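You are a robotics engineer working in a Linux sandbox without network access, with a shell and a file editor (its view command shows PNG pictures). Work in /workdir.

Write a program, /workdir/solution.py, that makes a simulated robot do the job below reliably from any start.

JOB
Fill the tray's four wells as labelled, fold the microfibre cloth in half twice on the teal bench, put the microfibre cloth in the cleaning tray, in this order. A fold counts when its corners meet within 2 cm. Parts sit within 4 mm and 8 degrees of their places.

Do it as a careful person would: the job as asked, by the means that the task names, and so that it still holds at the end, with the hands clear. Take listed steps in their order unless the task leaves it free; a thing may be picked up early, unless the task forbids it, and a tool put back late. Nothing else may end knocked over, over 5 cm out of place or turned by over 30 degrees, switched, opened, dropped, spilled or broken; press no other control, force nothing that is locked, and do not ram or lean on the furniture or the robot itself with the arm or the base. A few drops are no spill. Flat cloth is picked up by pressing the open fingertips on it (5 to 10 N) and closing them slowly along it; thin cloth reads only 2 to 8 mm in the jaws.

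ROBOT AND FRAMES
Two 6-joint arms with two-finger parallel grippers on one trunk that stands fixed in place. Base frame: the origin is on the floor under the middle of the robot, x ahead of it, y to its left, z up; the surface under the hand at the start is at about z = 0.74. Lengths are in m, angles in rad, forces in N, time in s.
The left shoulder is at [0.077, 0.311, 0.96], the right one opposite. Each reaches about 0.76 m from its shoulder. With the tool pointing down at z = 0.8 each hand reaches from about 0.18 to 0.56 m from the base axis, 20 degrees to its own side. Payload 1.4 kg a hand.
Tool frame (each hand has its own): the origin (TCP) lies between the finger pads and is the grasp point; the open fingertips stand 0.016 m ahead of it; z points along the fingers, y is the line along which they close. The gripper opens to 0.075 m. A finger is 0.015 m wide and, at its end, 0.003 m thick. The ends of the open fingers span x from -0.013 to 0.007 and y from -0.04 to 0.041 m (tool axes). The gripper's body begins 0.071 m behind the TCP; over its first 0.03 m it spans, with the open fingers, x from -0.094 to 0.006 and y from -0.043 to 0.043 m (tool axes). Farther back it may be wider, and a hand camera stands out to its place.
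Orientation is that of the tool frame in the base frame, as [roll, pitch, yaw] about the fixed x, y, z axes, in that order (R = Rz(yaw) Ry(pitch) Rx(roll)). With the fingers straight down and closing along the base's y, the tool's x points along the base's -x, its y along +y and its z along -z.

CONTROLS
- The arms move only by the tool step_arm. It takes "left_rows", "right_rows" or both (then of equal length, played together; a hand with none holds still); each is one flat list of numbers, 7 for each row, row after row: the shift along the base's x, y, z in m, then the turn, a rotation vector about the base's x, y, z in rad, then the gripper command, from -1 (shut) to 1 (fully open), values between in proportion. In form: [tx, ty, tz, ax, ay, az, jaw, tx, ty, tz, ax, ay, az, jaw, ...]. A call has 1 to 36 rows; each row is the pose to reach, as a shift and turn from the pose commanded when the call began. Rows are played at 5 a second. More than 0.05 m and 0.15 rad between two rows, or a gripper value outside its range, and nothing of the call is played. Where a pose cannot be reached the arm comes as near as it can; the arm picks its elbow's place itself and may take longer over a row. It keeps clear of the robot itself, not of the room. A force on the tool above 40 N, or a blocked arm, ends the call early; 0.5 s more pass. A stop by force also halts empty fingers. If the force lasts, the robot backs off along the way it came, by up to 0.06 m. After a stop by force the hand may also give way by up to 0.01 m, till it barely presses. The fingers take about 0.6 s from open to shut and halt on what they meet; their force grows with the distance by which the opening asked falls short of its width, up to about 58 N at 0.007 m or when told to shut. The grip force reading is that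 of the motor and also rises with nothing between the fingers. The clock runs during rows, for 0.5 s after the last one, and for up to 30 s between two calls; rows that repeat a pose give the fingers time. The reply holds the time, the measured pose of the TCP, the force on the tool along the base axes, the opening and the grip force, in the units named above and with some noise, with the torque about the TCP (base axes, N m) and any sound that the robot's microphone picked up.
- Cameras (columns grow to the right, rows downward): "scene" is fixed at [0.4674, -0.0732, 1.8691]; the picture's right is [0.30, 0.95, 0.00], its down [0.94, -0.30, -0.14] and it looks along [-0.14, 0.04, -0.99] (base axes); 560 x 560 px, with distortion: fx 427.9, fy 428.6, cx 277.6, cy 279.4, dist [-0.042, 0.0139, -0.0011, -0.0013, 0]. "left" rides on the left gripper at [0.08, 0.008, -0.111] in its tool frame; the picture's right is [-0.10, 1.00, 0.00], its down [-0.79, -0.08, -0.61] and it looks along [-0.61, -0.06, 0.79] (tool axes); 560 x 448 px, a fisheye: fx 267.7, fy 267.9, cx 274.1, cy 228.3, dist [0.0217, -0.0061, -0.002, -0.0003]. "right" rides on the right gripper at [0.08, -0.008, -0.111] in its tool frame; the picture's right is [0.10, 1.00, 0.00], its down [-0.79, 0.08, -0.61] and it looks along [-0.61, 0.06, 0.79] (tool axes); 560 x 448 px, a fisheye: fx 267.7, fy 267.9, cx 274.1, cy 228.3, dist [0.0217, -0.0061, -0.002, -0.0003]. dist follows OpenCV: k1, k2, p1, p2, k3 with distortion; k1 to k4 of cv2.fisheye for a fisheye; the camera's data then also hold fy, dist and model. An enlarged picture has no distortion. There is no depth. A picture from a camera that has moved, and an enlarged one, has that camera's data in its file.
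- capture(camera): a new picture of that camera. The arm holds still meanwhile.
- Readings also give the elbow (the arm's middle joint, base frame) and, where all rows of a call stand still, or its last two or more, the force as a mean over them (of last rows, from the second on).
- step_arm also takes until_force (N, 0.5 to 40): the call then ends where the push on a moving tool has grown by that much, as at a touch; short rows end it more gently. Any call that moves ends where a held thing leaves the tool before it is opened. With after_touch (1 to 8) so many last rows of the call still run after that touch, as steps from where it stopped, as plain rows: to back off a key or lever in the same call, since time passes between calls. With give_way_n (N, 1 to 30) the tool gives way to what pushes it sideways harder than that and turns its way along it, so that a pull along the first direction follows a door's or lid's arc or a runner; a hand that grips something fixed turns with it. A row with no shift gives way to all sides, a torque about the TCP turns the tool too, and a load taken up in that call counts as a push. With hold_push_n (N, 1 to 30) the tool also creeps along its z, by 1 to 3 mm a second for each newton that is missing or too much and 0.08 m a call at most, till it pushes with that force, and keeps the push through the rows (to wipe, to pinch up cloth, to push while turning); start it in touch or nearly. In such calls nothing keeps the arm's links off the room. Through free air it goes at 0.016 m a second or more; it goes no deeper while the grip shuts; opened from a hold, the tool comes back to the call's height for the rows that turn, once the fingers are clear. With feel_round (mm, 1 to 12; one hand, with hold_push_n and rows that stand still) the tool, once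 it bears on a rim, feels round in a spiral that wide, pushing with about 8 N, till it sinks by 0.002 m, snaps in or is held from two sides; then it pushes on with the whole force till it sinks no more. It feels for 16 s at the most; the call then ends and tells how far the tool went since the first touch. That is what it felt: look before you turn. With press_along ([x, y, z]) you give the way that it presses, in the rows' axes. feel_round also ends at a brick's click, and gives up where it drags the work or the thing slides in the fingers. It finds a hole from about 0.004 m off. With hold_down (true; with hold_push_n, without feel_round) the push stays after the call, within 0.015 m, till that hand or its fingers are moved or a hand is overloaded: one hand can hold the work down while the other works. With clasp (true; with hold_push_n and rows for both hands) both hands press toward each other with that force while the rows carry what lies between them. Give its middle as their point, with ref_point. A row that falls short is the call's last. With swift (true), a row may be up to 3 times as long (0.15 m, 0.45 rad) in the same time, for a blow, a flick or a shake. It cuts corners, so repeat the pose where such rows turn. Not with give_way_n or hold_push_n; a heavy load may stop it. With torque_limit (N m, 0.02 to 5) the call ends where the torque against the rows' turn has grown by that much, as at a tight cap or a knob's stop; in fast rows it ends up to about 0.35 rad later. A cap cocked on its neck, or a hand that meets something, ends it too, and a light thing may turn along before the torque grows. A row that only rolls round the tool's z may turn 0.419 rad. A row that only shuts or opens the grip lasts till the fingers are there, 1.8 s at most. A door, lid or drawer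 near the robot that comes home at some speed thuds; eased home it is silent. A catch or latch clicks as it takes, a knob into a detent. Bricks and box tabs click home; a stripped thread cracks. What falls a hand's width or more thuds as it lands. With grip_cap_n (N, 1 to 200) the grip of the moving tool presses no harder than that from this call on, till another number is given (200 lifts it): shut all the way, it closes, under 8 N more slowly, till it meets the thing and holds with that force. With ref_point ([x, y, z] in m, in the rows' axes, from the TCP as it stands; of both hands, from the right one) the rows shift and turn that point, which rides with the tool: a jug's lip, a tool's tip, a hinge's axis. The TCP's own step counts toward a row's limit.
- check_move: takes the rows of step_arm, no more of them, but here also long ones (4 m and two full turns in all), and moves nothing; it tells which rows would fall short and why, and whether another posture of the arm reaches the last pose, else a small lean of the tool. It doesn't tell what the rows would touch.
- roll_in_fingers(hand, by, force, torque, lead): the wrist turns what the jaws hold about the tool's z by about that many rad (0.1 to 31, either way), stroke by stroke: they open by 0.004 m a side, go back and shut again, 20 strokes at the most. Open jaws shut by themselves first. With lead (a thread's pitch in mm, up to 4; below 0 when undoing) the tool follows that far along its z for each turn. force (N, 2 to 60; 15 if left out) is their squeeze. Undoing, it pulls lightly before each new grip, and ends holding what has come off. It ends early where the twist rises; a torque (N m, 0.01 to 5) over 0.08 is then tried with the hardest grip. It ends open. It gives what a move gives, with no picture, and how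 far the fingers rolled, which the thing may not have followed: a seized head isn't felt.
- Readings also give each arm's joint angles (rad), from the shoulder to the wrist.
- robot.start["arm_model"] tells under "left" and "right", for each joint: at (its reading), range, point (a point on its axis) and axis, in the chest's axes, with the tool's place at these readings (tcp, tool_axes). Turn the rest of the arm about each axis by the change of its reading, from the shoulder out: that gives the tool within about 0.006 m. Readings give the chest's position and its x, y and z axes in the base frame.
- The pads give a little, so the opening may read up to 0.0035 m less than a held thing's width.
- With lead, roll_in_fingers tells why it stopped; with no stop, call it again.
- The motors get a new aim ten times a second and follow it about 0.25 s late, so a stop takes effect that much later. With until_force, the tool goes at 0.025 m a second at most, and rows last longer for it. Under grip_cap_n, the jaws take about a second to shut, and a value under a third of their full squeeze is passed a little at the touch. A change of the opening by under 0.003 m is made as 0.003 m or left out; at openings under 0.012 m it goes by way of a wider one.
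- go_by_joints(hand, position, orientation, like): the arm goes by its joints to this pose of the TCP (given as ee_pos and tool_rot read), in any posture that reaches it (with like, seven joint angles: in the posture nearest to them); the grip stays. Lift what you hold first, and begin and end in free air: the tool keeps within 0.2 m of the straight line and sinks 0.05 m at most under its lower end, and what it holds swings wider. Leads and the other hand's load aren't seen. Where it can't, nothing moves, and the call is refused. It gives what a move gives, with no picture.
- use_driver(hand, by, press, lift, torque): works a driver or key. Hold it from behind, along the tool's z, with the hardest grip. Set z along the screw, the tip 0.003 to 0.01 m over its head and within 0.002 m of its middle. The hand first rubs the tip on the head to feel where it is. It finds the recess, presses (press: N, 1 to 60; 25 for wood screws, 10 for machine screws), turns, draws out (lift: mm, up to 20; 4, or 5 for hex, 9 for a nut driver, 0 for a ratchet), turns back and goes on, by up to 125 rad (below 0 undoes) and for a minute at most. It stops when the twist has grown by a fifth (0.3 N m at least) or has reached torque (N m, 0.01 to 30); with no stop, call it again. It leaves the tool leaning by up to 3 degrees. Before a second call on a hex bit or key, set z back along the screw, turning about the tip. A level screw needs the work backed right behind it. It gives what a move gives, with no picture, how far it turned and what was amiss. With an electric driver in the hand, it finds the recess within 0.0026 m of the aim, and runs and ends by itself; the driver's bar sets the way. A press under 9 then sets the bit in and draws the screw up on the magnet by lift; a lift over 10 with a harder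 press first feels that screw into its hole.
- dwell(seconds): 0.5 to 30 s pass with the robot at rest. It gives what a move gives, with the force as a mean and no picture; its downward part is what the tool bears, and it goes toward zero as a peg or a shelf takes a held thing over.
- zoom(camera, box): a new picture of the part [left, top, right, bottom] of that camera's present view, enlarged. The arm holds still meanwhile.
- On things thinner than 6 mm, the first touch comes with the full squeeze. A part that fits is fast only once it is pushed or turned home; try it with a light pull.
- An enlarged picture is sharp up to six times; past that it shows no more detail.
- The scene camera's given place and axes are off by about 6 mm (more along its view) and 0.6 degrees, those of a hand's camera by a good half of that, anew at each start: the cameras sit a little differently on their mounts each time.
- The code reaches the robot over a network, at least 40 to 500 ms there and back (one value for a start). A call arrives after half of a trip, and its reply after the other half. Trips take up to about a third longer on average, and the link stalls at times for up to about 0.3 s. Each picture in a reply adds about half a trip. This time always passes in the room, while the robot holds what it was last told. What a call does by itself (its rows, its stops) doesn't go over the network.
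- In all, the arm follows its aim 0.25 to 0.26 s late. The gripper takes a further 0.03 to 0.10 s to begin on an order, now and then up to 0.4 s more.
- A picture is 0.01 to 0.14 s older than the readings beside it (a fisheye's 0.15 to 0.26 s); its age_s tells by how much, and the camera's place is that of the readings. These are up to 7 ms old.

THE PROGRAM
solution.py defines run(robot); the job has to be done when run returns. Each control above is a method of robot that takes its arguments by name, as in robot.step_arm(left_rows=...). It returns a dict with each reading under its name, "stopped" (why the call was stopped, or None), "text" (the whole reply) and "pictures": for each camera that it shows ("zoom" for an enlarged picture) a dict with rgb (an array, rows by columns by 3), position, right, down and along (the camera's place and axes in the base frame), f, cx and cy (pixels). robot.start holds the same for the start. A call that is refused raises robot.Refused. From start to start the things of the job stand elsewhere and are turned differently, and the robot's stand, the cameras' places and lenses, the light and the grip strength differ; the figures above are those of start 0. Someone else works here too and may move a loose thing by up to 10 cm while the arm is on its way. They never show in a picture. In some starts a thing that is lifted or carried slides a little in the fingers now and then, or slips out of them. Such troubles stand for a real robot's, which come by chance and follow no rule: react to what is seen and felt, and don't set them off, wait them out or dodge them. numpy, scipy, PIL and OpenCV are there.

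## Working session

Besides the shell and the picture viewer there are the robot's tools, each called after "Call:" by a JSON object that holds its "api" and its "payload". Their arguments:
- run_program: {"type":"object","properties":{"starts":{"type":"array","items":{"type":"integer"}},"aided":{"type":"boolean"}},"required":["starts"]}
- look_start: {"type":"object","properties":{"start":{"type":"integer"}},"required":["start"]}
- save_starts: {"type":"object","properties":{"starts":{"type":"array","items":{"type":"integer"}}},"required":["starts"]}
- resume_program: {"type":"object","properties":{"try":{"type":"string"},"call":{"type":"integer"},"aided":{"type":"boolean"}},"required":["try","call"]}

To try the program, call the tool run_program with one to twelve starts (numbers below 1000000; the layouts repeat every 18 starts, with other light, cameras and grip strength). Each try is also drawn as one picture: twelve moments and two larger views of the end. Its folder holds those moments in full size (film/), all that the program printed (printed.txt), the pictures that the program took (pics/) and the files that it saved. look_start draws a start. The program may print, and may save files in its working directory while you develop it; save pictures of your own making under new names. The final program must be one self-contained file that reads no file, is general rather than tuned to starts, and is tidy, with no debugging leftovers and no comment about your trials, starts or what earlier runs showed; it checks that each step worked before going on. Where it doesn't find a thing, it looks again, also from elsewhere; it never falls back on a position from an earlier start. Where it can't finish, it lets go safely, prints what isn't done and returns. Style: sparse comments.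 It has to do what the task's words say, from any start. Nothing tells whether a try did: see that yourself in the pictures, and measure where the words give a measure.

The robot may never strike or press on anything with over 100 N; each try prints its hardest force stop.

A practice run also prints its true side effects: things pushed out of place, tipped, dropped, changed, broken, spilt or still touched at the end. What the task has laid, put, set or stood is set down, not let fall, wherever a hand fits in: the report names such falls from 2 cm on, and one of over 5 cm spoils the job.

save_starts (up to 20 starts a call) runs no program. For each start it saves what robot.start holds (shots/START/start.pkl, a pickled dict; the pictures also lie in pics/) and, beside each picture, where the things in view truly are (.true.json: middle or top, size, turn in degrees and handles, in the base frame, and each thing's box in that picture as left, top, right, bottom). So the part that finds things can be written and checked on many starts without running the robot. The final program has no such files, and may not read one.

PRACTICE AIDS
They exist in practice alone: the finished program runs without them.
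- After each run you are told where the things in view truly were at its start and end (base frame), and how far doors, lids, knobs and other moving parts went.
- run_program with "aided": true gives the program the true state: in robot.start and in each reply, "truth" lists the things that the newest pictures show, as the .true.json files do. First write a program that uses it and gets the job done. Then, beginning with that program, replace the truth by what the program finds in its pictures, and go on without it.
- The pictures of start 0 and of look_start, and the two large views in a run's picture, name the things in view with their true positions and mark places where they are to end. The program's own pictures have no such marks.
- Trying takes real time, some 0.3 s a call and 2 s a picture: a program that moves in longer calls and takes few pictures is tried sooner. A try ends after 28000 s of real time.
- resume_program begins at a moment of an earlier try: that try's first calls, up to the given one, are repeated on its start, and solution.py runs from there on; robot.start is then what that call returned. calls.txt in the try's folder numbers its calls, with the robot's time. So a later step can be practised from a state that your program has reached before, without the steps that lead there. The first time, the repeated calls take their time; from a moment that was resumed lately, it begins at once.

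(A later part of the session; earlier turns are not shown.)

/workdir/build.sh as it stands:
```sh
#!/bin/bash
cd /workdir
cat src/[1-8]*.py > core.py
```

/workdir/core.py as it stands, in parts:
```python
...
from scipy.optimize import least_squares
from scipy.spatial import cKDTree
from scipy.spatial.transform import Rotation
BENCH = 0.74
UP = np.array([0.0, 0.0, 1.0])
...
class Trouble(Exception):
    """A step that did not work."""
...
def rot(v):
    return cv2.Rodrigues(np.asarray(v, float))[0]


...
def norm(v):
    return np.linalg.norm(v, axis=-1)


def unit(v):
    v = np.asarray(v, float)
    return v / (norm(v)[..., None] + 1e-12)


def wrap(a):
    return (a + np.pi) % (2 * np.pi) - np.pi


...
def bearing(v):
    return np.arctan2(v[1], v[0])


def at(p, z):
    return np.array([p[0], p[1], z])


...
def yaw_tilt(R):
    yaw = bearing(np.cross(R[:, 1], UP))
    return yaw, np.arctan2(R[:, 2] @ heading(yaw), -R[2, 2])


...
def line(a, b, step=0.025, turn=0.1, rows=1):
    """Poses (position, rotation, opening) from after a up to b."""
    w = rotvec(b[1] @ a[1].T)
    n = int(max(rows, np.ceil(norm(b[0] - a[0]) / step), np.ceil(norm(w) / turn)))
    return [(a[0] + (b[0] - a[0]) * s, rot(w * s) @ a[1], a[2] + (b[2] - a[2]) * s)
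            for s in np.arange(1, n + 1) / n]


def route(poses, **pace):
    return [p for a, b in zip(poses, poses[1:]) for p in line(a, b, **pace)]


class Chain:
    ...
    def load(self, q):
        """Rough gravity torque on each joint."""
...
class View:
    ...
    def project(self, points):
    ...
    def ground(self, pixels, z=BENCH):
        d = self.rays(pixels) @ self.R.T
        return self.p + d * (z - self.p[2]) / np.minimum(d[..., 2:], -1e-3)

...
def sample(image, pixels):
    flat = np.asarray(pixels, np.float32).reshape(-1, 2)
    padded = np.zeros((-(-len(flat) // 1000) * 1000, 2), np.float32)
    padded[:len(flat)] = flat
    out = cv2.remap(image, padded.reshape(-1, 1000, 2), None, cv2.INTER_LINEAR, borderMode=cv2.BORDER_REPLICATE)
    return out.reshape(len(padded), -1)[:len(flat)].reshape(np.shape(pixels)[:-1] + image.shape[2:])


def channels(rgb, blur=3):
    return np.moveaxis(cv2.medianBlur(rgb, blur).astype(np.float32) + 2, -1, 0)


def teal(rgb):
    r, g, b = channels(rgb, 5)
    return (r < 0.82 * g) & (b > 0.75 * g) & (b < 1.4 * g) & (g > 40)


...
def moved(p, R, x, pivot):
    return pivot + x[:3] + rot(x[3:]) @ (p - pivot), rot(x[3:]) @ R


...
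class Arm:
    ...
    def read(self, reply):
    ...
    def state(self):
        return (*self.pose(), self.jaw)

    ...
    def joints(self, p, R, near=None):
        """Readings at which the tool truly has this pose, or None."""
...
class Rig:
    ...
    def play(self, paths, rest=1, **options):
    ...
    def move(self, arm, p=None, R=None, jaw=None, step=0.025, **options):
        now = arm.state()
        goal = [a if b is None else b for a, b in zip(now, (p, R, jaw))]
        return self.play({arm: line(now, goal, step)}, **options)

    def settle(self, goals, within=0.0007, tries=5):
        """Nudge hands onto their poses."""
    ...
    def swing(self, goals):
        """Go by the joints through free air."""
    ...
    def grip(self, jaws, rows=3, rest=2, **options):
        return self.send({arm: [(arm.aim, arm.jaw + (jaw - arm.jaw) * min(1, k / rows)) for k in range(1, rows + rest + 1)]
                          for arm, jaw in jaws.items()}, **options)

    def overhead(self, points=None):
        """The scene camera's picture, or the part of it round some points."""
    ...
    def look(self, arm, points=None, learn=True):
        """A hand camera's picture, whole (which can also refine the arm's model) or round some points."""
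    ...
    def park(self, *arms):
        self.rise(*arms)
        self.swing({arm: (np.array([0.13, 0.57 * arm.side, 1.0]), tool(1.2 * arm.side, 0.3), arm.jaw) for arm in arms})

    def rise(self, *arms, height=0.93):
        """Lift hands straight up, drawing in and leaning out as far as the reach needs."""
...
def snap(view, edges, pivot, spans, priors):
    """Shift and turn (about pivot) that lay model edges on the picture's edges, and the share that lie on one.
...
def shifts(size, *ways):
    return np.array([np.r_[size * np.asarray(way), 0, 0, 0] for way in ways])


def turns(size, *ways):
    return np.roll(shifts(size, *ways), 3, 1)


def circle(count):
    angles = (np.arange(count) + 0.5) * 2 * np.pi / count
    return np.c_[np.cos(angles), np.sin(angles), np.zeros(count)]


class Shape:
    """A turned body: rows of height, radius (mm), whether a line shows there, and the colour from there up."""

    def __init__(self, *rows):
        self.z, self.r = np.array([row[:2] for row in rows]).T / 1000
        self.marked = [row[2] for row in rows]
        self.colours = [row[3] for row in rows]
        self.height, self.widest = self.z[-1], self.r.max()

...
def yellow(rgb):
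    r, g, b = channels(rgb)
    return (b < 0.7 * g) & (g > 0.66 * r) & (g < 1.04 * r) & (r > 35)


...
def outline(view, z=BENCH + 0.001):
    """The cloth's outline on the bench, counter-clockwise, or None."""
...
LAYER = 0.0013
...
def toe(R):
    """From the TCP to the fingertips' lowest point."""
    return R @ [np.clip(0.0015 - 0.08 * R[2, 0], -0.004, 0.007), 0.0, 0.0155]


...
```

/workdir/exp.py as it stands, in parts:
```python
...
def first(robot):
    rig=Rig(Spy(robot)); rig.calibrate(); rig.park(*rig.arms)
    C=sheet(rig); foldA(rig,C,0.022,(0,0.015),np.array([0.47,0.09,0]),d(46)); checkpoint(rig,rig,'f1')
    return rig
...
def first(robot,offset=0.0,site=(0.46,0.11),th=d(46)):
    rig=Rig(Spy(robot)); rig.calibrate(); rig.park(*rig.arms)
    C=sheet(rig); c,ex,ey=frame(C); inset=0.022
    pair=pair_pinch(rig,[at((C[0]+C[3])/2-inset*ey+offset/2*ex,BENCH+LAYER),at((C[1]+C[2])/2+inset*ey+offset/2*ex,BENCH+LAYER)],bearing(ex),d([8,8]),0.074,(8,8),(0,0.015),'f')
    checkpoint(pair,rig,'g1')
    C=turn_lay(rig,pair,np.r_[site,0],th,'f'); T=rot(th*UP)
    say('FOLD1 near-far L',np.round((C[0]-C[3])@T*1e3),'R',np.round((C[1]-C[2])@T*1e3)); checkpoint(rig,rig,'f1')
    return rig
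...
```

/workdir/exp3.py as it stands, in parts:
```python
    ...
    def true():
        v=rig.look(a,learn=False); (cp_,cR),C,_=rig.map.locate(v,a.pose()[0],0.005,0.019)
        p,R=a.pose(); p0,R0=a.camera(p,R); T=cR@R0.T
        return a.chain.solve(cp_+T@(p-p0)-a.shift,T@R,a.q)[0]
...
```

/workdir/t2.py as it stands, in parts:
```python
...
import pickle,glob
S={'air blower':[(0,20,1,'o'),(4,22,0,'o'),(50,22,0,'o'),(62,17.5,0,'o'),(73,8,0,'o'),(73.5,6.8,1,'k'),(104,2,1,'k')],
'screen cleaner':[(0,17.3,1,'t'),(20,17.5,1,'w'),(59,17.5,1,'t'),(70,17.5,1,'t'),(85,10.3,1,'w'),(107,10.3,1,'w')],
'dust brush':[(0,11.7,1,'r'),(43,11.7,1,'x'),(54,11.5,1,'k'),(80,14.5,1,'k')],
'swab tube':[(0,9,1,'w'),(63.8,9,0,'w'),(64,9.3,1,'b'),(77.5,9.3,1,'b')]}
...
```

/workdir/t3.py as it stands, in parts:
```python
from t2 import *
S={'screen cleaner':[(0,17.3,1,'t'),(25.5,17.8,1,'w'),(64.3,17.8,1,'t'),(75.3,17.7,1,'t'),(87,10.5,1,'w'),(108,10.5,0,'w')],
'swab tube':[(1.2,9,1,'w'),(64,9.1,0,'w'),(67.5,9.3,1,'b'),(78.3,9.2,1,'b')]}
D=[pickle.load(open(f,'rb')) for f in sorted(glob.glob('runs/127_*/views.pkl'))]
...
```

View /workdir/tmp/m2.png

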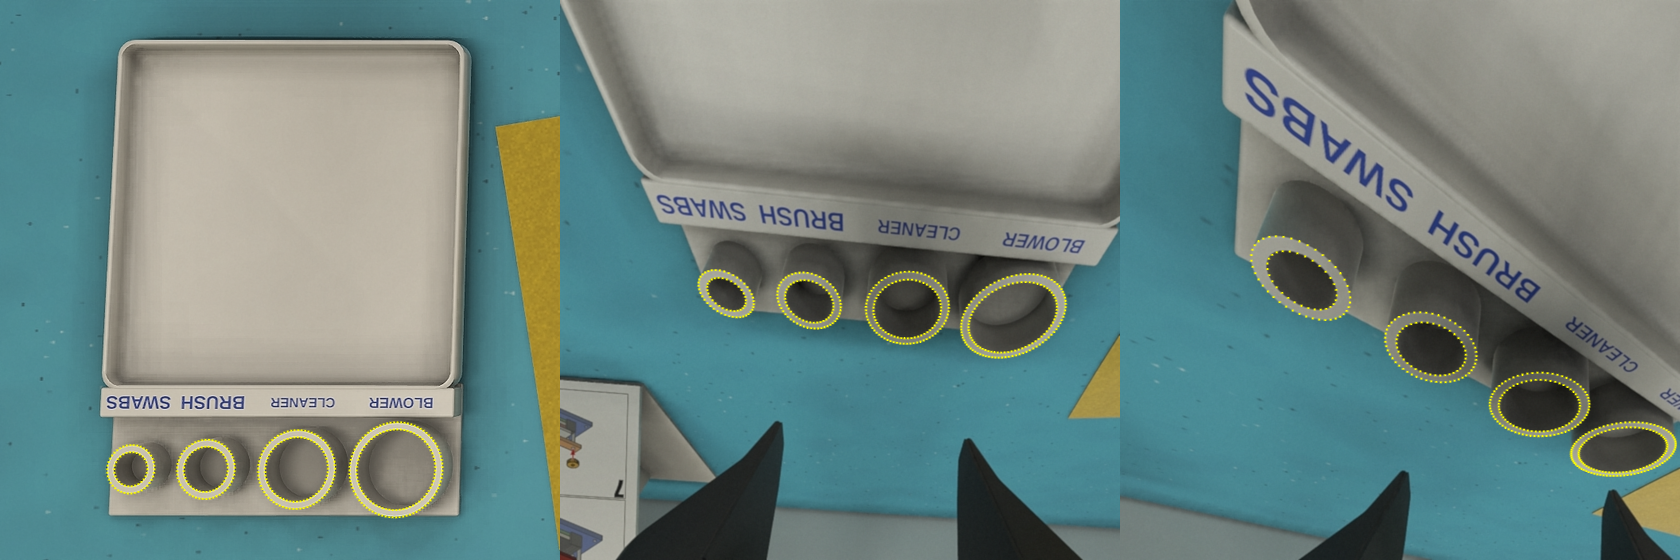

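```bash
cd /workdir; python - <<'E'
s=open('src/40_fit.py').read()
s=s[:s.index('class Shape:')]
s+='''def colours(rgb):
    """Masks by colour, after balancing the picture on the bench's teal."""
    bench = teal(rgb)
    r, g, b = image = channels(rgb)
    if bench.mean() > 0.02:
        r, g, b = image * (np.array([70, 125, 140]) / np.percentile(image[:, bench], 60, axis=1))[:, None, None]
    top, low = np.maximum(np.maximum(r, g), b), np.minimum(np.minimum(r, g), b)
    return dict(orange=(r > 1.4 * g) & (g > 1.45 * b), red=(r > 1.35 * g) & (g <= 1.45 * b) & (r > 1.35 * b),
                blue=(b > 1.4 * g) & (b > 1.5 * r), white=(low > 0.62 * top) & (top > 62) & (r > 0.72 * g),
                black=(top < 66) & (low > 0.45 * top), green=(r < 0.5 * g) & (b < 1.3 * g))


class Shape:
    """A turned body: rows of height, radius (mm), whether a line shows there, and the colour from there up."""

    def __init__(self, *rows):
        self.z, self.r = np.array([row[:2] for row in rows]).T / 1000
        self.marked = [row[2] for row in rows]
        self.height, self.widest = self.z[-1], self.r.max()
        profile = np.array([[0, 0], *zip(self.z, self.r), [self.height, 0]])
        paints = [rows[0][3], *(row[3] for row in rows)]
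        patches = []
        for a, b, paint in zip(profile, profile[1:], paints):
            count = int(norm(b - a) / 0.007) + 1
            dz, dr = unit(b - a)
            for z, r in a + (b - a) * (np.arange(count)[:, None] + 0.5) / count:
                patches += [(r * way + z * UP, dz * way - dr * UP, r * norm(b - a) / count, paint)
                            for way in circle(12) if paint]
        self.points, self.normals, self.areas, self.paints = map(np.array, zip(*patches))

    def radius(self, z):
        return np.interp(z, self.z, self.r)

    def distance(self, points, foot, axis):
        z = (points - foot) @ axis
        aside = norm(points - foot - z[..., None] * axis) - self.radius(z)
        return np.maximum(aside, np.maximum(z - self.height, -z))

    def hides(self, points, foot, axis, camera):
        march = points[:, None] + unit(camera - points)[:, None] * np.arange(0.002, 0.16, 0.002)[:, None]
        return (self.distance(march, foot, axis) < -0.0002).any(1)

    def edges(self, foot, axis, camera):
        x = unit(np.cross(np.cross(axis, camera - foot + 1e-6), axis))
        R = np.array([x, np.cross(axis, x), axis]).T
        eye = (camera - foot) @ R
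        points, tangents = [], []
        for z, r, marked in zip(self.z, self.r, self.marked):
            if marked:
                ring = circle(int(2 * np.pi * r / 0.0015))
                points += list(r * ring + z * UP)
                tangents += list(np.cross(UP, ring))
        for z in np.arange(self.z[0] + 0.001, self.height, 0.0015):
            r = self.radius(z)
            flare = (self.radius(z + 1e-4) - r) / 1e-4
            cos = (r + flare * (eye[2] - z)) / max(eye[0], 1e-6)
            for sin in np.sqrt(1 - cos ** 2) * np.array([1, -1]) if abs(cos) < 0.95 else ():
                points.append([r * cos, r * sin, z])
                tangents.append([flare * cos, flare * sin, 1])
        points, tangents = foot + np.array(points) @ R.T, np.array(tangents) @ R.T
        keep = ~self.hides(points, foot, axis, camera)
        return points[keep], tangents[keep], np.zeros(keep.sum())

    def likeness(self, view, masks, feet, axis):
        """How well the picture's colours match the body at each of these feet, and end at its outline."""
        x = unit(np.cross(axis, [0.6, 0.7, 0.3]))
        R = np.array([x, np.cross(axis, x), axis]).T
        points, normals = feet[:, None] + self.points @ R.T, self.normals @ R.T
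        facing = (unit(view.p - points) * normals).sum(-1)
        names, paint = np.unique(self.paints, return_inverse=True)
        layers = np.array([masks[name] for name in names])

        def share(places, weights):
            pixels = np.rint(view.project(places)).astype(int)
            inside = view.inside(pixels)
            x, y = np.moveaxis(pixels * inside[..., None], -1, 0)
            return (layers[paint, y, x] * weights * inside).sum(1) / (0.25 * weights.sum(1) + 0.75 * (weights * inside).sum(1))

        rim = np.maximum(0.3 - np.abs(facing), 1e-6) * self.areas * (self.paints != 'green')
        return share(points, np.maximum(facing, 0) * self.areas) - 0.5 * share(points + 0.005 * normals, rim)
'''
open('src/40_fit.py','w').write(s)
E
cat > src/45_things.py <<'E'
# ---------------------------------------------------------------- the things and the tray

X, Y = np.eye(3)[:2]


class Thing:
    """One of the things for the wells. It is held at the height hold, where it is girth thick."""

    def __init__(self, name, well, hold, girth, squeeze, *profile):
        self.name, self.well, self.hold, self.girth, self.squeeze = name, well, hold, girth, squeeze
        self.shape = Shape(*profile)
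        self.foot, self.axis = None, UP

    def middle(self):
        return self.foot + self.axis * self.shape.height / 2

    def bounds(self, margin=0.0):
        ends = self.foot + np.array([0, self.shape.height])[:, None, None] * self.axis
        return (ends + (self.shape.widest + margin) * np.vstack([np.eye(3), -np.eye(3)])).reshape(-1, 3)

    def distance(self, points):
        return self.shape.distance(points, self.foot, self.axis)

    def fit(self, view, spans, priors, pivot=None):
        """Refine the pose from a picture; it is kept only if the thing is there."""
        foot, axis = self.foot, self.axis
        pivot = self.middle() if pivot is None else pivot
        for scale in (1, 0.15):
            x, share = snap(view, self.shape.edges(foot, axis, view.p), pivot, scale * spans, priors)
            foot, axis = moved(foot, axis, x, pivot)
        self.quality = share, self.shape.likeness(view, colours(view.rgb), foot[None], axis)[0]
        if share < 0.35 or self.quality[1] < 0.45:
            return False
        self.foot, self.axis = foot, axis
        return True

    def fit_at_rest(self, view, span=0.008):
        level = np.vstack([shifts(0.01, X, Y), shifts(0.0005, UP)])
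        if self.axis[2] > 0.9:
            return self.fit(view, shifts(span, X, Y), level)
        return self.fit(view, np.vstack([shifts(span, X, Y), turns(0.15, UP)]), np.vstack([level, turns(0.2, UP)]))

    def guesses(self, view, floor):
        """The likeliest poses in a picture, standing or lying; floor gives the height of what bears it."""
        masks, shape = colours(view.rgb), self.shape
        pixels = np.argwhere(np.ones(view.rgb.shape[:2], bool))[:, ::-1].reshape(*view.rgb.shape[:2], 2)
        stride = max(1, int(0.003 * view.f[0] / (view.p[2] - BENCH)))
        found = []
        for paint in set(shape.paints) - {'green'}:
            mask = masks[paint].astype(np.uint8)
            broad = cv2.morphologyEx(mask, cv2.MORPH_OPEN, np.ones((20 * stride, 20 * stride), np.uint8))
            seeds = pixels[::stride, ::stride][(mask > broad)[::stride, ::stride]]
            seeds = seeds[::len(seeds) // 1200 + 1]
            band = np.average(shape.points[shape.paints == paint, 2], weights=shape.areas[shape.paints == paint])
            top = shape.points[shape.paints == paint, 2].max()
            for axis, along, lift in [(UP, band, 0), (UP, top, 0)] + [(way, band, self.girth / 2) for way in circle(24)]:
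                feet = view.ground(seeds, BENCH + lift + along * axis[2]) - along * axis
                feet[:, 2] = floor(feet) + lift
                feet = feet[np.isfinite(feet[:, 2])]
                if len(feet):
                    scores = shape.likeness(view, masks, feet, axis)
                    found.append((scores.max() + 0.03 * axis[2], feet[scores.argmax()], axis))
        return [guess for guess in sorted(found, key=lambda guess: -guess[0])[:3] if guess[0] > 0.5]


def the_things():
    return [Thing('swab tube', 0, 0.056, 0.018, 20, (1.2, 8.9, 1, 'white'), (63, 9, 0, 'white'), (66, 9.4, 0, 'white'),
                  (67.1, 9.3, 1, 'blue'), (78.4, 9.2, 1, 'blue')),
            Thing('dust brush', 1, 0.048, 0.024, 20, (0, 11.9, 1, 'red'), (44.8, 11.9, 1, None), (56.5, 11.4, 1, 'black'),
                  (80, 15.6, 0, 'black')),
            Thing('air blower', 3, 0.046, 0.044, 12, (0, 19.8, 1, 'orange'), (3, 21.8, 1, 'orange'), (40, 21.8, 0, 'orange'),
                  (52, 20.5, 0, 'orange'), (62, 16, 0, 'orange'), (72.5, 7.1, 0, 'orange'), (73, 7, 1, 'black'),
                  (104.5, 1.9, 1, 'black')),
            Thing('screen cleaner', 2, 0.062, 0.035, 20, (0, 17.3, 1, 'green'), (26, 17.8, 1, 'white'), (63.6, 17.8, 1, 'green'),
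                  (74.6, 17.8, 1, 'green'), (86.3, 10.6, 1, 'white'), (108, 10.5, 0, 'white'))]


class Tray:
    """The cleaning tray; its x axis runs from the basin to the wells."""

    HALF = np.array([0.139, 0.1025])
    RIM, FLOOR, WALL = 0.0275, 0.004, 0.004
    BASIN = np.array([-0.037, 0.0, FLOOR])
    WELLS = np.array([[0.111, -0.0807, RIM], [0.111, -0.0372, RIM], [0.111, 0.0152, RIM], [0.111, 0.0725, RIM]])
    BORES = [0.00965, 0.0127, 0.01818, 0.02268]

    def __init__(self, centre, yaw):
        self.p, self.R = at(centre, BENCH), rot(yaw * UP)

    def place(self, points):
        return self.p + points @ self.R.T

    def bounds(self, margin=0.0):
        return self.place(np.array([[i * (self.HALF[0] + margin), j * (self.HALF[1] + margin), self.RIM]
                                    for i in (-1, 1) for j in (-1, 1)]))

    def distance(self, points):
        local = (points - self.p) @ self.R
        return np.maximum((np.abs(local[..., :2]) - self.HALF).max(-1), local[..., 2] - self.RIM)

    def fit(self, view, things, span, depth=0.0):
        """Refine the pose from the wells' rims; it is kept only if they are there."""
        parts = [(well + r * ring, np.cross(UP, ring), np.full(len(ring), sign))
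                 for well, bore in zip(self.WELLS, self.BORES) for r, sign in ((bore, -1), (bore + self.WALL, 1))
                 for ring in [circle(int(2 * np.pi * r / 0.0015))]]
        points, tangents, signs = map(np.concatenate, zip(*parts))
        p, R, pivot = self.p, self.R, self.place(self.WELLS.mean(0))
        spans = np.vstack([shifts(span, X, Y), shifts(depth, UP) if depth else turns(5 * span, UP)])
        priors = np.vstack([shifts(0.01, X, Y), shifts(depth + 1e-5, UP), turns(0.05, UP), turns(depth + 1e-5, X, Y)])
        for scale in (1, 0.1):
            rims = p + points @ R.T
            seen = np.ones(len(rims), bool)
            for thing in things:
                seen &= ~thing.shape.hides(rims, thing.foot, thing.axis, view.p)
            x, share = snap(view, (rims[seen], tangents[seen] @ R.T, signs[seen]), pivot, scale * spans, priors)
            p, R = moved(p, R, x, pivot)
        self.quality = share
        if share < 0.5:
            return False
        self.p, self.R = p, R
        return True


def tray_guesses(view):
    """Poses of white patches that have the tray's size."""
    white = cv2.morphologyEx(colours(view.rgb)['white'].astype(np.uint8), cv2.MORPH_CLOSE, np.ones((3, 3), np.uint8))
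    white = cv2.morphologyEx(white, cv2.MORPH_OPEN, np.ones((2, 2), np.uint8))
    found = []
    for contour in cv2.findContours(white, cv2.RETR_EXTERNAL, cv2.CHAIN_APPROX_NONE)[0]:
        centre, size, turn = cv2.minAreaRect(view.ground(contour[:, 0], BENCH + 0.015)[:, :2].astype(np.float32) * 1000)
        miss = norm(np.sort(size)[::-1] / 2000 - Tray.HALF)
        if miss < 0.03:
            yaw = np.radians(turn + 90 * (size[1] > size[0]))
            found += [(miss + 0.001 * abs(wrap(a)), Tray(np.array(centre) / 1000, a)) for a in (yaw, yaw + np.pi)]
    return [tray for _, tray in sorted(found, key=lambda entry: entry[0])]
E
cat > t4.py <<'E'
from core import *
import pickle,glob,json,time
np.set_printoptions(precision=2,suppress=True)
floor=lambda f: np.where((f[:,0]>0.15)&(f[:,0]<0.9)&(np.abs(f[:,1])<0.55),BENCH,np.nan)
for f in sorted(glob.glob('runs/127_*/views.pkl')):
    V,T=pickle.load(open(f,'rb')); print(f)
    for th in the_things():
        b0=at(T[th.name]['centre'],BENCH); s=''
        for k in ('whole','left0','left1',th.name+' whole',th.name):
            t=time.time(); G=th.guesses(V[k],floor); t=time.time()-t
            if not G: s+=' | none'; continue
            sc,th.foot,th.axis=G[0]; e0=norm(th.foot-b0); ok=th.fit_at_rest(V[k])
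            s+=' | %.2f %s %.0f>%.1f q%.2f,%.2f %.1fs'%(sc,'U' if th.axis[2]>0.9 else 'L',e0*1e3,norm(th.foot-b0)*1e3,*th.quality,t)
        print(th.name[:6],s)
    for tr in tray_guesses(V['whole']): p0=tr.p.copy(); ok=tr.fit(V['tray'],[],0.012); print('tray',p0*1e3,tr.p*1e3,np.degrees(bearing(tr.R[:,0])).round(1),round(tr.quality,2))
E
./build.sh; python t4.py
```

```text
runs/127_start216/views.pkl
swab t  | 0.93 U 1>1.5 q0.97,0.85 1.5s | 0.90 U 1>0.9 q0.89,0.82 0.5s | 0.98 U 0>0.8 q0.92,0.93 1.0s | 1.01 U 2>1.4 q0.96,0.98 1.3s | 0.95 U 2>1.1 q0.63,0.95 0.3s
dust b  | 0.73 U 4>1.1 q0.95,0.64 0.8s | 0.56 U 441>441.5 q0.34,0.54 0.2s | 0.87 U 2>1.0 q0.85,0.86 0.7s | 0.90 U 2>2.1 q0.97,0.91 0.5s | 0.99 U 1>0.9 q0.95,0.95 0.3s
air bl  | 0.80 U 4>1.4 q0.96,0.68 1.6s | 0.94 U 2>1.5 q1.00,0.92 0.7s | 0.94 U 1>1.5 q0.99,0.91 1.8s | 0.94 U 1>1.1 q0.99,0.91 4.0s | 0.99 U 1>0.6 q0.90,0.97 0.7s
screen  | 0.77 U 4>1.8 q0.84,0.74 1.6s | 0.90 U 2>1.5 q0.85,0.92 0.6s | 0.89 U 1>1.6 q0.87,0.91 1.4s | 0.94 U 3>2.2 q0.83,0.93 2.6s | 0.93 U 3>1.9 q0.88,0.96 0.5s
tray [ 451.67 -366.38  740.  ] [ 449.39 -366.2   740.  ] 0.1 0.97
tray [ 451.67 -366.38  740.  ] [ 451.67 -366.38  740.  ] -180.0 0.27
runs/127_start219/views.pkl
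swab t  | 0.80 U 1>1.4 q0.98,0.82 1.3s | 0.93 U 2>1.2 q0.86,0.93 0.6s | 0.93 U 2>1.3 q0.81,0.94 0.3s | 1.02 U 1>0.8 q0.88,1.00 1.7s | 0.98 U 2>0.8 q0.70,0.98 0.4s
dust b  | 0.86 U 3>1.3 q0.88,0.79 0.4s | 0.82 U 288>286.5 q0.43,0.76 0.2s | 0.90 U 1>7.3 q0.56,0.54 0.2s | 0.92 U 2>1.7 q0.96,0.89 1.1s | 0.99 U 1>1.6 q0.86,0.95 0.3s
air bl  | 0.76 U 2>0.9 q0.96,0.71 0.9s | 0.95 U 1>0.8 q0.99,0.91 0.8s | 0.93 U 2>0.9 q0.99,0.92 0.7s | 0.94 U 2>1.0 q0.99,0.91 2.6s | 1.00 U 1>0.9 q0.97,0.97 0.6s
screen  | 0.62 U 3>2.6 q0.51,0.21 1.2s | 0.50 L 243>242.7 q0.42,0.34 0.5s | 0.87 U 2>1.6 q0.80,0.86 0.3s | 0.91 U 1>1.2 q0.80,0.92 1.5s | 0.97 U 2>1.3 q0.84,0.95 0.3s
tray [ 499.63 -313.39  740.  ] [ 499.52 -314.7   740.  ] -0.0 0.96
tray [ 499.63 -313.39  740.  ] [ 499.63 -313.39  740.  ] -179.8 0.1
tray [-283.05  740.74  740.  ] [-283.05  740.74  740.  ] 67.7 0.0
tray [-283.05  740.74  740.  ] [-283.05  740.74  740.  ] -112.3 0.0
runs/127_start221/views.pkl
swab t  | 0.94 U 2>0.5 q0.92,0.93 0.8s | 0.99 U 2>0.8 q0.96,0.98 0.4s | 1.01 U 1>0.8 q0.96,0.98 0.6s | 0.97 U 1>1.4 q0.95,0.89 1.2s | 0.95 U 2>1.9 q0.70,0.91 0.2s
dust b  | 0.82 U 1>2.2 q0.88,0.77 0.3s | 0.92 U 1>1.0 q0.88,0.91 0.2s | 0.94 U 1>1.0 q0.88,0.91 0.3s | 0.85 U 1>1.6 q0.88,0.85 1.3s | 0.91 U 2>1.6 q0.82,0.88 0.3s
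air bl  | 0.80 U 3>0.8 q0.99,0.75 1.1s | none | 0.95 U 1>1.9 q1.00,0.93 0.7s | 0.97 U 2>1.3 q0.99,0.94 1.8s | 1.01 U 3>1.0 q0.93,0.99 0.6s
screen  | 0.65 U 8>1.3 q0.82,0.92 1.0s | 0.97 U 2>1.0 q0.90,0.98 0.5s | 1.00 U 1>1.0 q0.91,0.98 0.8s | 0.95 U 1>1.6 q0.84,0.95 1.1s | 0.97 U 2>1.9 q0.65,0.97 0.4s
tray [ 449.53 -265.97  740.  ] [ 448.98 -265.06  740.  ] -0.1 0.97
tray [ 449.53 -265.97  740.  ] [ 449.53 -265.97  740.  ] 179.8 0.12
```

```bash
cd /workdir; cat > src/50_room.py <<'E'
# ---------------------------------------------------------------- the room

def hand_points(jaw):
    """Points on the hand's surface, in tool axes."""
    z = np.linspace(0.017, -0.06, 9)
    front = np.interp(z, [-0.06, -0.035, 0.017], [-0.094, -0.05, -0.004])
    thick = np.interp(z, [-0.06, -0.01, 0.017], [0.025, 0.0065, 0.0035])
    fingers = [np.c_[0.008 + (front - 0.008) * share, side * (jaw / 2 + face * thick), z]
               for side in (-1, 1) for face in (0, 1) for share in np.linspace(0, 1, 5)]
    body = [[x, y, -0.068] for x in np.linspace(-0.095, 0.007, 7) for y in np.linspace(-0.045, 0.045, 6)]
    wrist = [[-0.044, 0, z] + r * circle(10) for z, r in ((-0.1, 0.03), (-0.13, 0.03), (-0.16, 0.03), (-0.2, 0.045))]
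    camera = [[0.087 + x, y, -0.121 + z] for x in (-0.013, 0.013) for y in (-0.02, 0, 0.02) for z in (-0.013, 0.013)]
    return np.vstack([*fingers, body, *wrist, camera, np.linspace([-0.016, 0, -0.13], [0.075, 0, -0.12], 6)])


def platform_distance(points):
    return np.maximum(points[..., 0] - 0.165, np.maximum(np.abs(points[..., 1]) - 0.44, points[..., 2] - 0.885))


class Room:
    """What is known of the bench and of what is on it."""

    def __init__(self, rig):
        self.rig, self.things, self.tray = rig, the_things(), None
        view = rig.scene
        labels = ndimage.label(ndimage.binary_opening(teal(view.rgb), iterations=2))[0]
        sizes = np.bincount(labels.ravel())
        pixels = np.argwhere((labels > 0) & (sizes[labels] > 0.2 * sizes[1:].max()))[::3, ::-1]
        self.sides = ConvexHull(view.ground(pixels)[:, :2]).equations

    def margin(self, points):
        """How far points lie inside the bench's edges."""
        return -(points[..., :2] @ self.sides[:, :2].T + self.sides[:, 2]).max(-1)

    def floor(self, points):
        z = np.where(self.tray.distance(points * [1, 1, 0] + BENCH * UP) < 0, BENCH + Tray.FLOOR, BENCH)
        return np.where((self.margin(points) > -0.005) & (points[:, 1] > self.tray.p[1] - 0.21), z, np.nan)

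    def placed(self, but=None):
        return [thing for thing in self.things if thing.foot is not None and thing is not but]

    def clearance(self, points, but=None):
        gaps = [thing.distance(points).min() for thing in self.placed(but)]
        return min(*gaps, self.tray.distance(points).min(), platform_distance(points).min())

    def hand_clearance(self, poses, but=None):
        points = np.vstack([p + hand_points(jaw) @ R.T for p, R, jaw in poses])
        return self.clearance(points, but) if points[:, 2].min() > BENCH - 0.002 else -1.0

    def find_tray(self):
        for _ in range(3):
            self.rig.park(*self.rig.arms)
            for tray in [self.tray] * (self.tray is not None) + tray_guesses(self.rig.overhead())[:4]:
                if self.margin(tray.p) > 0 and tray.fit(self.rig.overhead(tray.bounds(0.01)), self.placed(), 0.012):
                    self.tray = tray
                    return
        raise Trouble('the tray is not to be seen')

    def find(self, things):
        """Look for things from above: where they were, then all over the bench."""
        known = [thing.bounds(0.03) for thing in things if thing.foot is not None]
        square = 0.2 * np.array([[1, 1, 0], [1, -1, 0], [-1, 1, 0], [-1, -1, 0]])
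        areas = [np.vstack(known)] * bool(known) + [[x, y, BENCH] + square for y in (0.33, 0, -0.33) for x in (0.36, 0.66)]
        best = {thing: (0.0, None, UP) for thing in things}
        for area in areas:
            missing = [thing for thing in things if best[thing][0] < 0.75]
            if missing:
                view = self.rig.overhead(area)
            for thing in missing:
                best[thing] = max([best[thing], *thing.guesses(view, self.floor)], key=lambda guess: guess[0])
        for thing in things:
            _, thing.foot, thing.axis = best[thing]

    def in_well(self, thing):
        if thing.foot is None or thing.axis[2] < 0.99:
            return False
        return norm((thing.foot - self.tray.place(Tray.WELLS[thing.well]))[:2]) < 0.006

    def free_spots(self, thing):
        """Flat, free places that both hands reach, the best first."""
        grid = np.array([[x, y, BENCH] for x in np.arange(0.3, 0.53, 0.015) for y in np.arange(-0.14, 0.2, 0.015)])
        view = self.rig.overhead(grid)
        patches = view.project(grid[:, None] + np.vstack([r * circle(12) for r in (0.008, 0.018, 0.028, 0.036)]))
        shade = sample(cv2.GaussianBlur(np.log(view.rgb[..., 1].astype(np.float32) + 8), (0, 0), 3), patches)
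        bare, cloth = (sample(mask.astype(np.float32), patches).mean(1) for mask in (teal(view.rgb), yellow(view.rgb)))
        far = np.max([norm((grid - arm.shoulder)[:, :2]) for arm in self.rig.arms], axis=0)
        costs = 3 * np.ptp(shade, axis=1) * (cloth > 0.5) + 0.1 * (cloth > 0.5) + 4 * np.maximum(far - 0.47, 0) + 0.3 * far
        fit = [i for i in np.argsort(costs) if (max(bare[i], cloth[i]) > 0.95 or norm(thing.middle() - grid[i]) < 0.06)
               and self.margin(grid[i]) > 0.045 and self.clearance(grid[i:i + 1] + 0.01 * UP, thing) > 0.075]
        spots = []
        for i in fit:
            if all(norm(grid[i] - spot) > 0.04 for spot in spots):
                spots.append(grid[i] + LAYER * cloth[i] * UP)
        return spots[:4]
E
cat > src/55_wells.py <<'E'
# ---------------------------------------------------------------- filling the wells

def align(a, b):
    """The smallest rotation that takes direction a to b."""
    axis = np.cross(a, b)
    return rot(unit(axis) * np.arctan2(norm(axis), a @ b))


def backed(pose, height=0.895):
    """A pose drawn back along the fingers, and up, to a height."""
    p, R, jaw = pose
    way = unit(UP - 1.5 * R[:, 2])
    return p + way * max(height - p[2], 0.03) / way[2], R, jaw


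def reaches(arm, poses):
    q = None
    for p, R, _ in poses:
        q = arm.joints(p + 0.005 * unit(p - arm.shoulder), R, q)
        if q is None:
            return False
    return True


def awkwardness(arm, pose):
    yaw, tilt = yaw_tilt(pose[1])
    return 0.3 * abs(wrap(yaw - bearing(pose[0] - arm.shoulder))) + abs(tilt - 0.2)


class Hold:
    """A thing in a hand, as it is or as it will be."""

    def __init__(self, room, arm, thing, pose):
        self.room, self.rig, self.arm, self.thing = room, room.rig, arm, thing
        self.take_seat(*pose[:2])

    def take_seat(self, p, R):
        self.foot, self.axis = (self.thing.foot - p) @ R, self.thing.axis @ R

    def pose_for(self, foot, R):
        return foot - R @ self.foot, R, 0.0

    def upright(self, R):
        return align(R @ self.axis, UP) @ R

    def clearance(self, poses):
        """How far the hand and the thing stay from all else on a way."""
        skin = self.foot + self.thing.shape.points[::2] @ align(UP, self.axis).T
        points = np.vstack([p + skin @ R.T for p, R, _ in poses])
        return min(self.room.hand_clearance([(p, R, self.thing.girth) for p, R, _ in poses], self.thing),
                   self.room.clearance(points, self.thing) if points[:, 2].min() > BENCH - 0.003 else -1.0)

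    def endings(self, R, foot, standing):
        """Poses that put the thing down at a place, standing or lying across the robot; the best first."""
        if standing:
            ends = [self.pose_for(foot, rot(yaw * UP) @ self.upright(R)) for yaw in np.arange(24) * np.pi / 12]
        else:
            turns_ = [rot((yaw - bearing(R @ self.axis)) * UP) @ R for yaw in np.pi + np.arange(-3, 4) * np.pi / 12]
            ends = [self.pose_for(foot + self.thing.girth / 2 * UP - self.thing.hold * T @ self.axis, T) for T in turns_]
        rated = []
        for p, T, _ in ends:
            opened = p, T, self.thing.girth + 0.008
            if reaches(self.arm, [opened, backed(opened)]):
                room = self.room.hand_clearance([opened] + line(opened, backed(opened), 0.02), self.thing)
                if room > 0.001:
                    rated.append((awkwardness(self.arm, opened) + 60 * max(0.015 - room, 0), (p, T, 0.0)))
        return sorted(rated, key=lambda entry: entry[0])

    def way(self, start, foot, standing=True, into=False):
        """The lowest clear way from a pose to just over a place, with its cost, or None."""
        for cost, end in self.endings(start[1], foot - into * (Tray.RIM - Tray.FLOOR) * UP, standing)[:3]:
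            over = end[0] + (0.022 + into * (Tray.RIM - Tray.FLOOR)) * UP
            lead_in = [-0.07 * self.room.tray.R[:, 0], -0.07 * self.room.tray.R[:, 0], np.zeros(3)] if into else [np.zeros(3)] * 3
            for height, lead in zip((0.035, 0.07, 0.125), lead_in):
                lifted = at(start[0], max(start[0][2], BENCH + height - (start[1] @ self.foot)[2]))
                high = at(over + lead, max(over[2], BENCH + height - (end[1] @ self.foot)[2]))
                if not reaches(self.arm, [(lifted, start[1], 0)]):
                    lifted = lifted - 0.025 * unit(at(lifted - self.arm.shoulder, 0))
                keys = [(start[0], start[1], 0.0), (lifted, start[1], 0.0), (high, *end[1:]), (over + lead, *end[1:]),
                        (over, *end[1:])]
                path = route([key for key, before in zip(keys, [None] + keys)
                              if before is None or norm(key[0] - before[0]) > 0.001 or key[1] is not before[1]], step=0.02)
                room = self.clearance(path)
                if room > 0.004 and self.clearance(path[2:-3] or path) > 0.012 and reaches(self.arm, path[::2] + path[-1:]):
                    return cost + 2 * height, path
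        return None

    def check(self, stop=None):
        if stop or not self.thing.girth - 0.009 < self.arm.opening < self.thing.girth + 0.009:
            raise Trouble(f'the {self.thing.name} is not in the hand' if not stop else f'the hand was stopped: {stop}')

    def follow(self):
        p, R = self.arm.pose()
        self.thing.foot, self.thing.axis = p + R @ self.foot, R @ self.axis

    def inspect(self, also=np.zeros((0, 3)), slid=0.006):
        """See how the thing sits in the fingers; returns the picture."""
        self.check()
        self.follow()
        view = self.rig.look(self.arm, np.vstack([self.thing.bounds(0.012), also]))
        p, R = self.arm.pose()
        across = np.cross(R[:, 1], self.thing.axis)
        priors = np.vstack([shifts(0.005, across, self.thing.axis), shifts(0.0007, R[:, 1]), turns(0.1, R[:, 1]),
                            turns(0.015, across)])
        for span in (slid, 0.018, 0.04):
            spans = np.vstack([shifts(span / 2, across), shifts(span, self.thing.axis), turns(min(15 * span, 0.5), R[:, 1])])
            before = self.thing.foot, self.thing.axis
            if self.thing.fit(view, spans, priors, p) and min(self.thing.quality) > (0.55 if span < 0.03 else 0):
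                self.take_seat(p, R)
                return view
            self.thing.foot, self.thing.axis = before
        raise Trouble(f'the {self.thing.name} does not sit in the fingers')

    def carry(self, path):
        self.check(self.rig.play({self.arm: path}))
        self.follow()

    def release(self):
        arm, jaw = self.arm, self.thing.girth + 0.008
        self.follow()
        p, R = arm.pose()
        self.rig.grip({arm: arm.opening}, 1, 0, free=False)
        self.rig.grip({arm: jaw}, 3, 2, free=False)
        self.rig.play({arm: line((p, R, jaw), backed((p, R, jaw)), 0.015)}, rest=0)

    def set_down(self, foot, standing):
        arm, R = self.arm, self.arm.pose()[1]
        self.inspect()
        if standing:
            R = self.upright(R)
        else:
            foot = at(self.thing.foot, foot[2] + self.thing.girth / 2)
        self.check(self.rig.move(arm, *self.pose_for(foot + 0.005 * UP, R), step=0.008))
        self.rig.settle({arm: self.pose_for(foot + 0.004 * UP, R)}, 0.002, 2)
        foot = at(arm.pose()[0] + R @ self.foot, foot[2])
        self.check(self.rig.move(arm, *self.pose_for(foot - 0.004 * UP, R), step=0.003, free=False))
        self.release()


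def grasps(room, arm, thing):
    """Poses that take a thing, each with its cost; the best first."""
    jaw, spot = thing.girth + 0.016, thing.foot + thing.hold * thing.axis
    if thing.axis[2] > 0.9:
        yaws, tilts = bearing(spot - arm.shoulder) + np.arange(-7, 8) * np.pi / 12, np.arange(0.05, 1.0, 0.15)
    else:
        yaws, tilts = bearing(thing.axis) + np.array([0, np.pi]), (-0.6, -0.3, 0.0, 0.3, 0.6, 0.82)
    rated = []
    for R in (tool(yaw, tilt) for yaw in yaws for tilt in tilts):
        p = spot + 0.003 * R[:, 0]
        if thing.axis[2] < 0.9:
            p = spot - toe(R) - (thing.girth / 2 - 0.002) * UP * min(1, 0.012 / (thing.girth / 2 - 0.002))
        pose = p, R, jaw
        if norm((p - arm.shoulder)[:2]) < 0.5 + 0.27 * abs(yaw_tilt(R)[1]):
            path = [pose] + line(pose, backed(pose), 0.02)
            room_ = min(room.hand_clearance(path, thing), room.hand_clearance(path) + 0.012)
            if room_ > 0.004:
                rated.append((awkwardness(arm, pose) + 60 * max(0.018 - room_, 0), pose))
    for cost, pose in sorted(rated, key=lambda entry: entry[0]):
        if reaches(arm, [pose, backed(pose)]):
            yield cost, pose


def plan_move(room, arm, thing, foot, standing=True, into=False, limit=np.inf):
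    """A grasp from which the arm can bring the thing to a place, or None."""
    best, tried = (limit, None), 0
    for cost, pose in grasps(room, arm, thing):
        if cost > best[0] or tried > (24 if best[1] is None else 6):
            break
        tried += 1
        way = Hold(room, arm, thing, pose).way(pose, foot, standing, into)
        if way and cost + way[0] < best[0]:
            best = cost + way[0], pose
    return best[1]


def pick_up(room, arm, thing, pose):
    """Take a thing, after a close look whether it is still where it was."""
    rig, (p, R, jaw), before = room.rig, pose, (thing.middle(), thing.axis)
    rig.rise(arm, height=0.89)
    rig.swing({arm: backed(pose)})
    rig.look(arm)
    if not thing.fit_at_rest(rig.look(arm, thing.bounds(0.015))):
        raise Trouble(f'the {thing.name} is no longer where it was')
    turn = align(before[1], thing.axis)
    pose = p, R, jaw = thing.middle() + turn @ (p - before[0]), turn @ R, jaw
    near = backed(pose, 0)
    stop = rig.play({arm: line(arm.state(), near, 0.02)})
    rig.settle({arm: near}, 0.002, 1)
    if not stop and not thing.fit_at_rest(rig.look(arm, thing.bounds(0.01)), 0.005):
        raise Trouble(f'the {thing.name} is no longer where it was')
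    pose = thing.middle() + turn @ (p - before[0]) * 0 + (p - (before[0] if False else thing.middle())), R, jaw
    stop = stop or rig.play({arm: line(arm.state(), pose, 0.01)})
    rig.settle({arm: pose}, 0.001, 3)
    stop = stop or rig.grip({arm: 0.0}, 3, 5, free=False, grip_cap_n=thing.squeeze)
    hold = Hold(room, arm, thing, arm.pose())
    hold.check(stop)
    return hold
E
sed -i 's/from scipy.spatial import cKDTree/from scipy.spatial import ConvexHull, cKDTree/' src/10_base.py
python - <<'E'
s=open('/workdir/src/55_wells.py').read()
s=s[:s.index('def pick_up')]+'''def pick_up(room, arm, thing, pose):
    """Take a thing, with close looks on the way whether it is still where it was."""
    rig = room.rig

    def aim_again(span):
        middle, axis = thing.middle(), thing.axis
        if not thing.fit_at_rest(rig.look(arm, thing.bounds(span + 0.005)), span):
            raise Trouble(f'the {thing.name} is no longer where it was')
        turn = align(axis, thing.axis)
        return thing.middle() + turn @ (pose[0] - middle), turn @ pose[1], pose[2]

    def go(goal, step):
        if rig.move(arm, *goal, step=step):
            raise Trouble(f'the hand was stopped on its way to the {thing.name}')

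    rig.rise(arm, height=0.89)
    rig.swing({arm: backed(pose)})
    rig.look(arm)
    pose = aim_again(0.009)
    go(backed(pose, thing.bounds()[:, 2].max() - thing.shape.widest + 0.025), 0.02)
    pose = aim_again(0.005)
    go(pose, 0.012)
    rig.settle({arm: pose}, 0.001, 3)
    stop = rig.grip({arm: 0.0}, 3, 5, free=False, grip_cap_n=thing.squeeze)
    hold = Hold(room, arm, thing, arm.pose())
    hold.check(stop)
    return hold
'''
open('/workdir/src/55_wells.py','w').write(s)
E
./build.sh; cat build.sh; cat > t5.py <<'E'
from core import *
import pickle,glob,json,time
np.set_printoptions(precision=3,suppress=True)
rig=pickle.load(open('runs/127_start221/cp_cal.pkl','rb')); room=Room(rig)
print(room.margin(np.array([[0.26,0,0],[0.5,0.475,0],[0.5,0,0]])))
L,Rr=rig.arms
for n in range(18):
    T={t['name']:t for t in json.load(open(glob.glob(f'shots/{n}/pics/*scene.true.json')[0]))['things']}
    if any(th.name not in T for th in room.things) or 'cleaning tray' not in T: print(n,'incomplete'); continue
    room.tray=Tray(T['cleaning tray']['centre'],0)
    for th in room.things: th.foot,th.axis=at(T[th.name]['centre'],BENCH),UP
    s=''; t0=time.time()
    for th in room.things:
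        well=room.tray.place(Tray.WELLS[th.well]); spot=np.array([0.40,0.0,BENCH])
        def show(a,pose,foot,into):
            if pose is None: return 'NONE'
            c,path=Hold(room,a,th,pose).way(pose,foot,True,into); f=lambda P:'%d/%d'%tuple(np.degrees(yaw_tilt(P[1])))
            return '%s>%s h%d'%(f(pose),f(path[-1]),1e3*(max(p[0][2] for p in path)-pose[0][2]))
        s+=' | '+show(L,plan_move(room,L,th,spot),spot,False); th.foot=spot
        s+=' '+show(Rr,plan_move(room,Rr,th,well,into=True),well,True); th.foot=at(well,BENCH+0.004)
    print(n,s,'%.0fs'%(time.time()-t0))
E
python t5.py
```

```text
#!/bin/bash
cd /workdir
cat src/[1-8]*.py > core.py
[0.014 0.011 0.254]
0  | -20/11>-35/11 h35 41/20>-18/20 h49 | -10/37>-40/37 h35 41/11>-3/11 h49 | 0/11>-44/11 h125 41/11>-3/11 h49 | -12/11>-42/11 h35 41/11>-3/11 h49 13s
1  | -7/11>-37/11 h35 41/11>-3/11 h49 | 11/20>-48/20 h35 41/11>-3/11 h49 | 11/11>-48/11 h35 41/11>11/11 h49 | 10/11>-34/11 h35 41/11>-3/11 h49 12s
2  | -71/11>-41/11 h35 41/11>-18/11 h49 | 70/11>-34/11 h125 41/11>-3/11 h49 | -16/11>-46/11 h35 41/11>11/11 h49 | 42/11>-47/11 h35 41/11>86/11 h49 13s
3  | 0/28>-45/28 h35 41/28>-3/28 h49 | -11/20>-41/20 h70 41/20>-3/20 h49 | 0/11>-44/11 h35 41/20>11/20 h49 | -14/11>-44/11 h35 41/20>-3/20 h49 14s
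4  | -67/11>-37/11 h35 41/11>-3/11 h49 | 1/11>-43/11 h35 41/11>-3/11 h49 | 18/11>-41/11 h35 41/11>26/11 h49 | 76/11>-43/11 h35 41/11>86/11 h49 12s
5  | 0/11>-44/11 h125 41/11>-3/11 h49 | -10/11>-40/11 h35 41/11>-3/11 h49 | 0/20>-44/20 h35 41/11>11/11 h49 | 17/11>-42/11 h35 41/11>-3/11 h49 14s
6  | -17/11>-47/11 h35 41/28>-3/28 h49 | 2/45>-42/45 h70 41/20>-3/20 h49 | 1/11>-43/11 h35 41/20>11/20 h49 | 0/11>-44/11 h35 41/20>-3/20 h49 15s
7  | 0/11>-45/11 h125 41/11>-3/11 h49 | -14/11>-44/11 h35 41/11>-3/11 h49 | -27/11>-42/11 h35 41/11>11/11 h49 | 9/20>-35/20 h35 41/11>-3/11 h49 14s
8  | -75/11>-45/11 h35 41/11>-3/11 h49 | 47/11>-42/11 h35 41/11>-3/11 h49 | 68/11>-36/11 h125 41/11>26/11 h49 | 11/11>-48/11 h35 41/11>86/11 h49 18s
9  | -18/11>-48/11 h35 41/11>-3/11 h49 | 43/11>-46/11 h125 41/11>-3/11 h49 | -11/11>-41/11 h35 41/11>11/11 h49 | 5/11>-39/11 h35 41/11>-3/11 h49 17s
10  | -79/11>-34/11 h35 41/11>-3/11 h49 | 7/11>-37/11 h35 41/11>-3/11 h49 | NONE 41/11>11/11 h49 | 7/11>-37/11 h35 41/11>86/11 h49 15s
11  | 84/11>-35/11 h35 41/11>-3/11 h49 | -70/11>-40/11 h35 41/11>-3/11 h49 | 20/11>-39/11 h35 41/11>26/11 h49 | 57/11>-47/11 h35 41/11>86/11 h49 16s
12  | -13/11>-43/11 h35 41/28>-3/28 h49 | -1/11>-46/11 h35 41/20>-3/20 h49 | 5/28>-39/28 h35 41/20>11/20 h49 | 14/11>-45/11 h35 41/20>-3/20 h49 19s
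13  | -53/11>-38/11 h35 41/11>-3/11 h49 | 7/28>-37/28 h35 41/11>-3/11 h49 | 20/11>-39/11 h35 41/11>11/11 h49 | -3/11>-48/11 h35 41/11>-3/11 h49 16s
14  | -6/11>-36/11 h35 41/20>-18/20 h49 | -11/20>-41/20 h35 41/11>-3/11 h49 | 5/11>-39/11 h35 41/11>-3/11 h49 | -4/11>-34/11 h35 41/11>-3/11 h49 15s
15  | -20/11>-35/11 h35 41/20>-18/20 h49 | -39/11>-39/11 h35 41/11>-3/11 h49 | -3/28>-48/28 h35 41/11>-3/11 h49 | -3/11>-48/11 h35 41/11>-3/11 h49 15s
16  | -8/11>-38/11 h35 41/11>-3/11 h49 | 57/11>-47/11 h35 41/11>-3/11 h49 | 6/11>-38/11 h35 41/11>11/11 h49 | 7/20>-37/20 h35 41/11>-3/11 h49 15s
17  | -65/11>-35/11 h35 41/11>-3/11 h49 | 50/11>-39/11 h35 41/11>-3/11 h49 | -4/11>-34/11 h35 41/11>11/11 h49 | 13/11>-46/11 h35 41/11>-3/11 h49 13s
```

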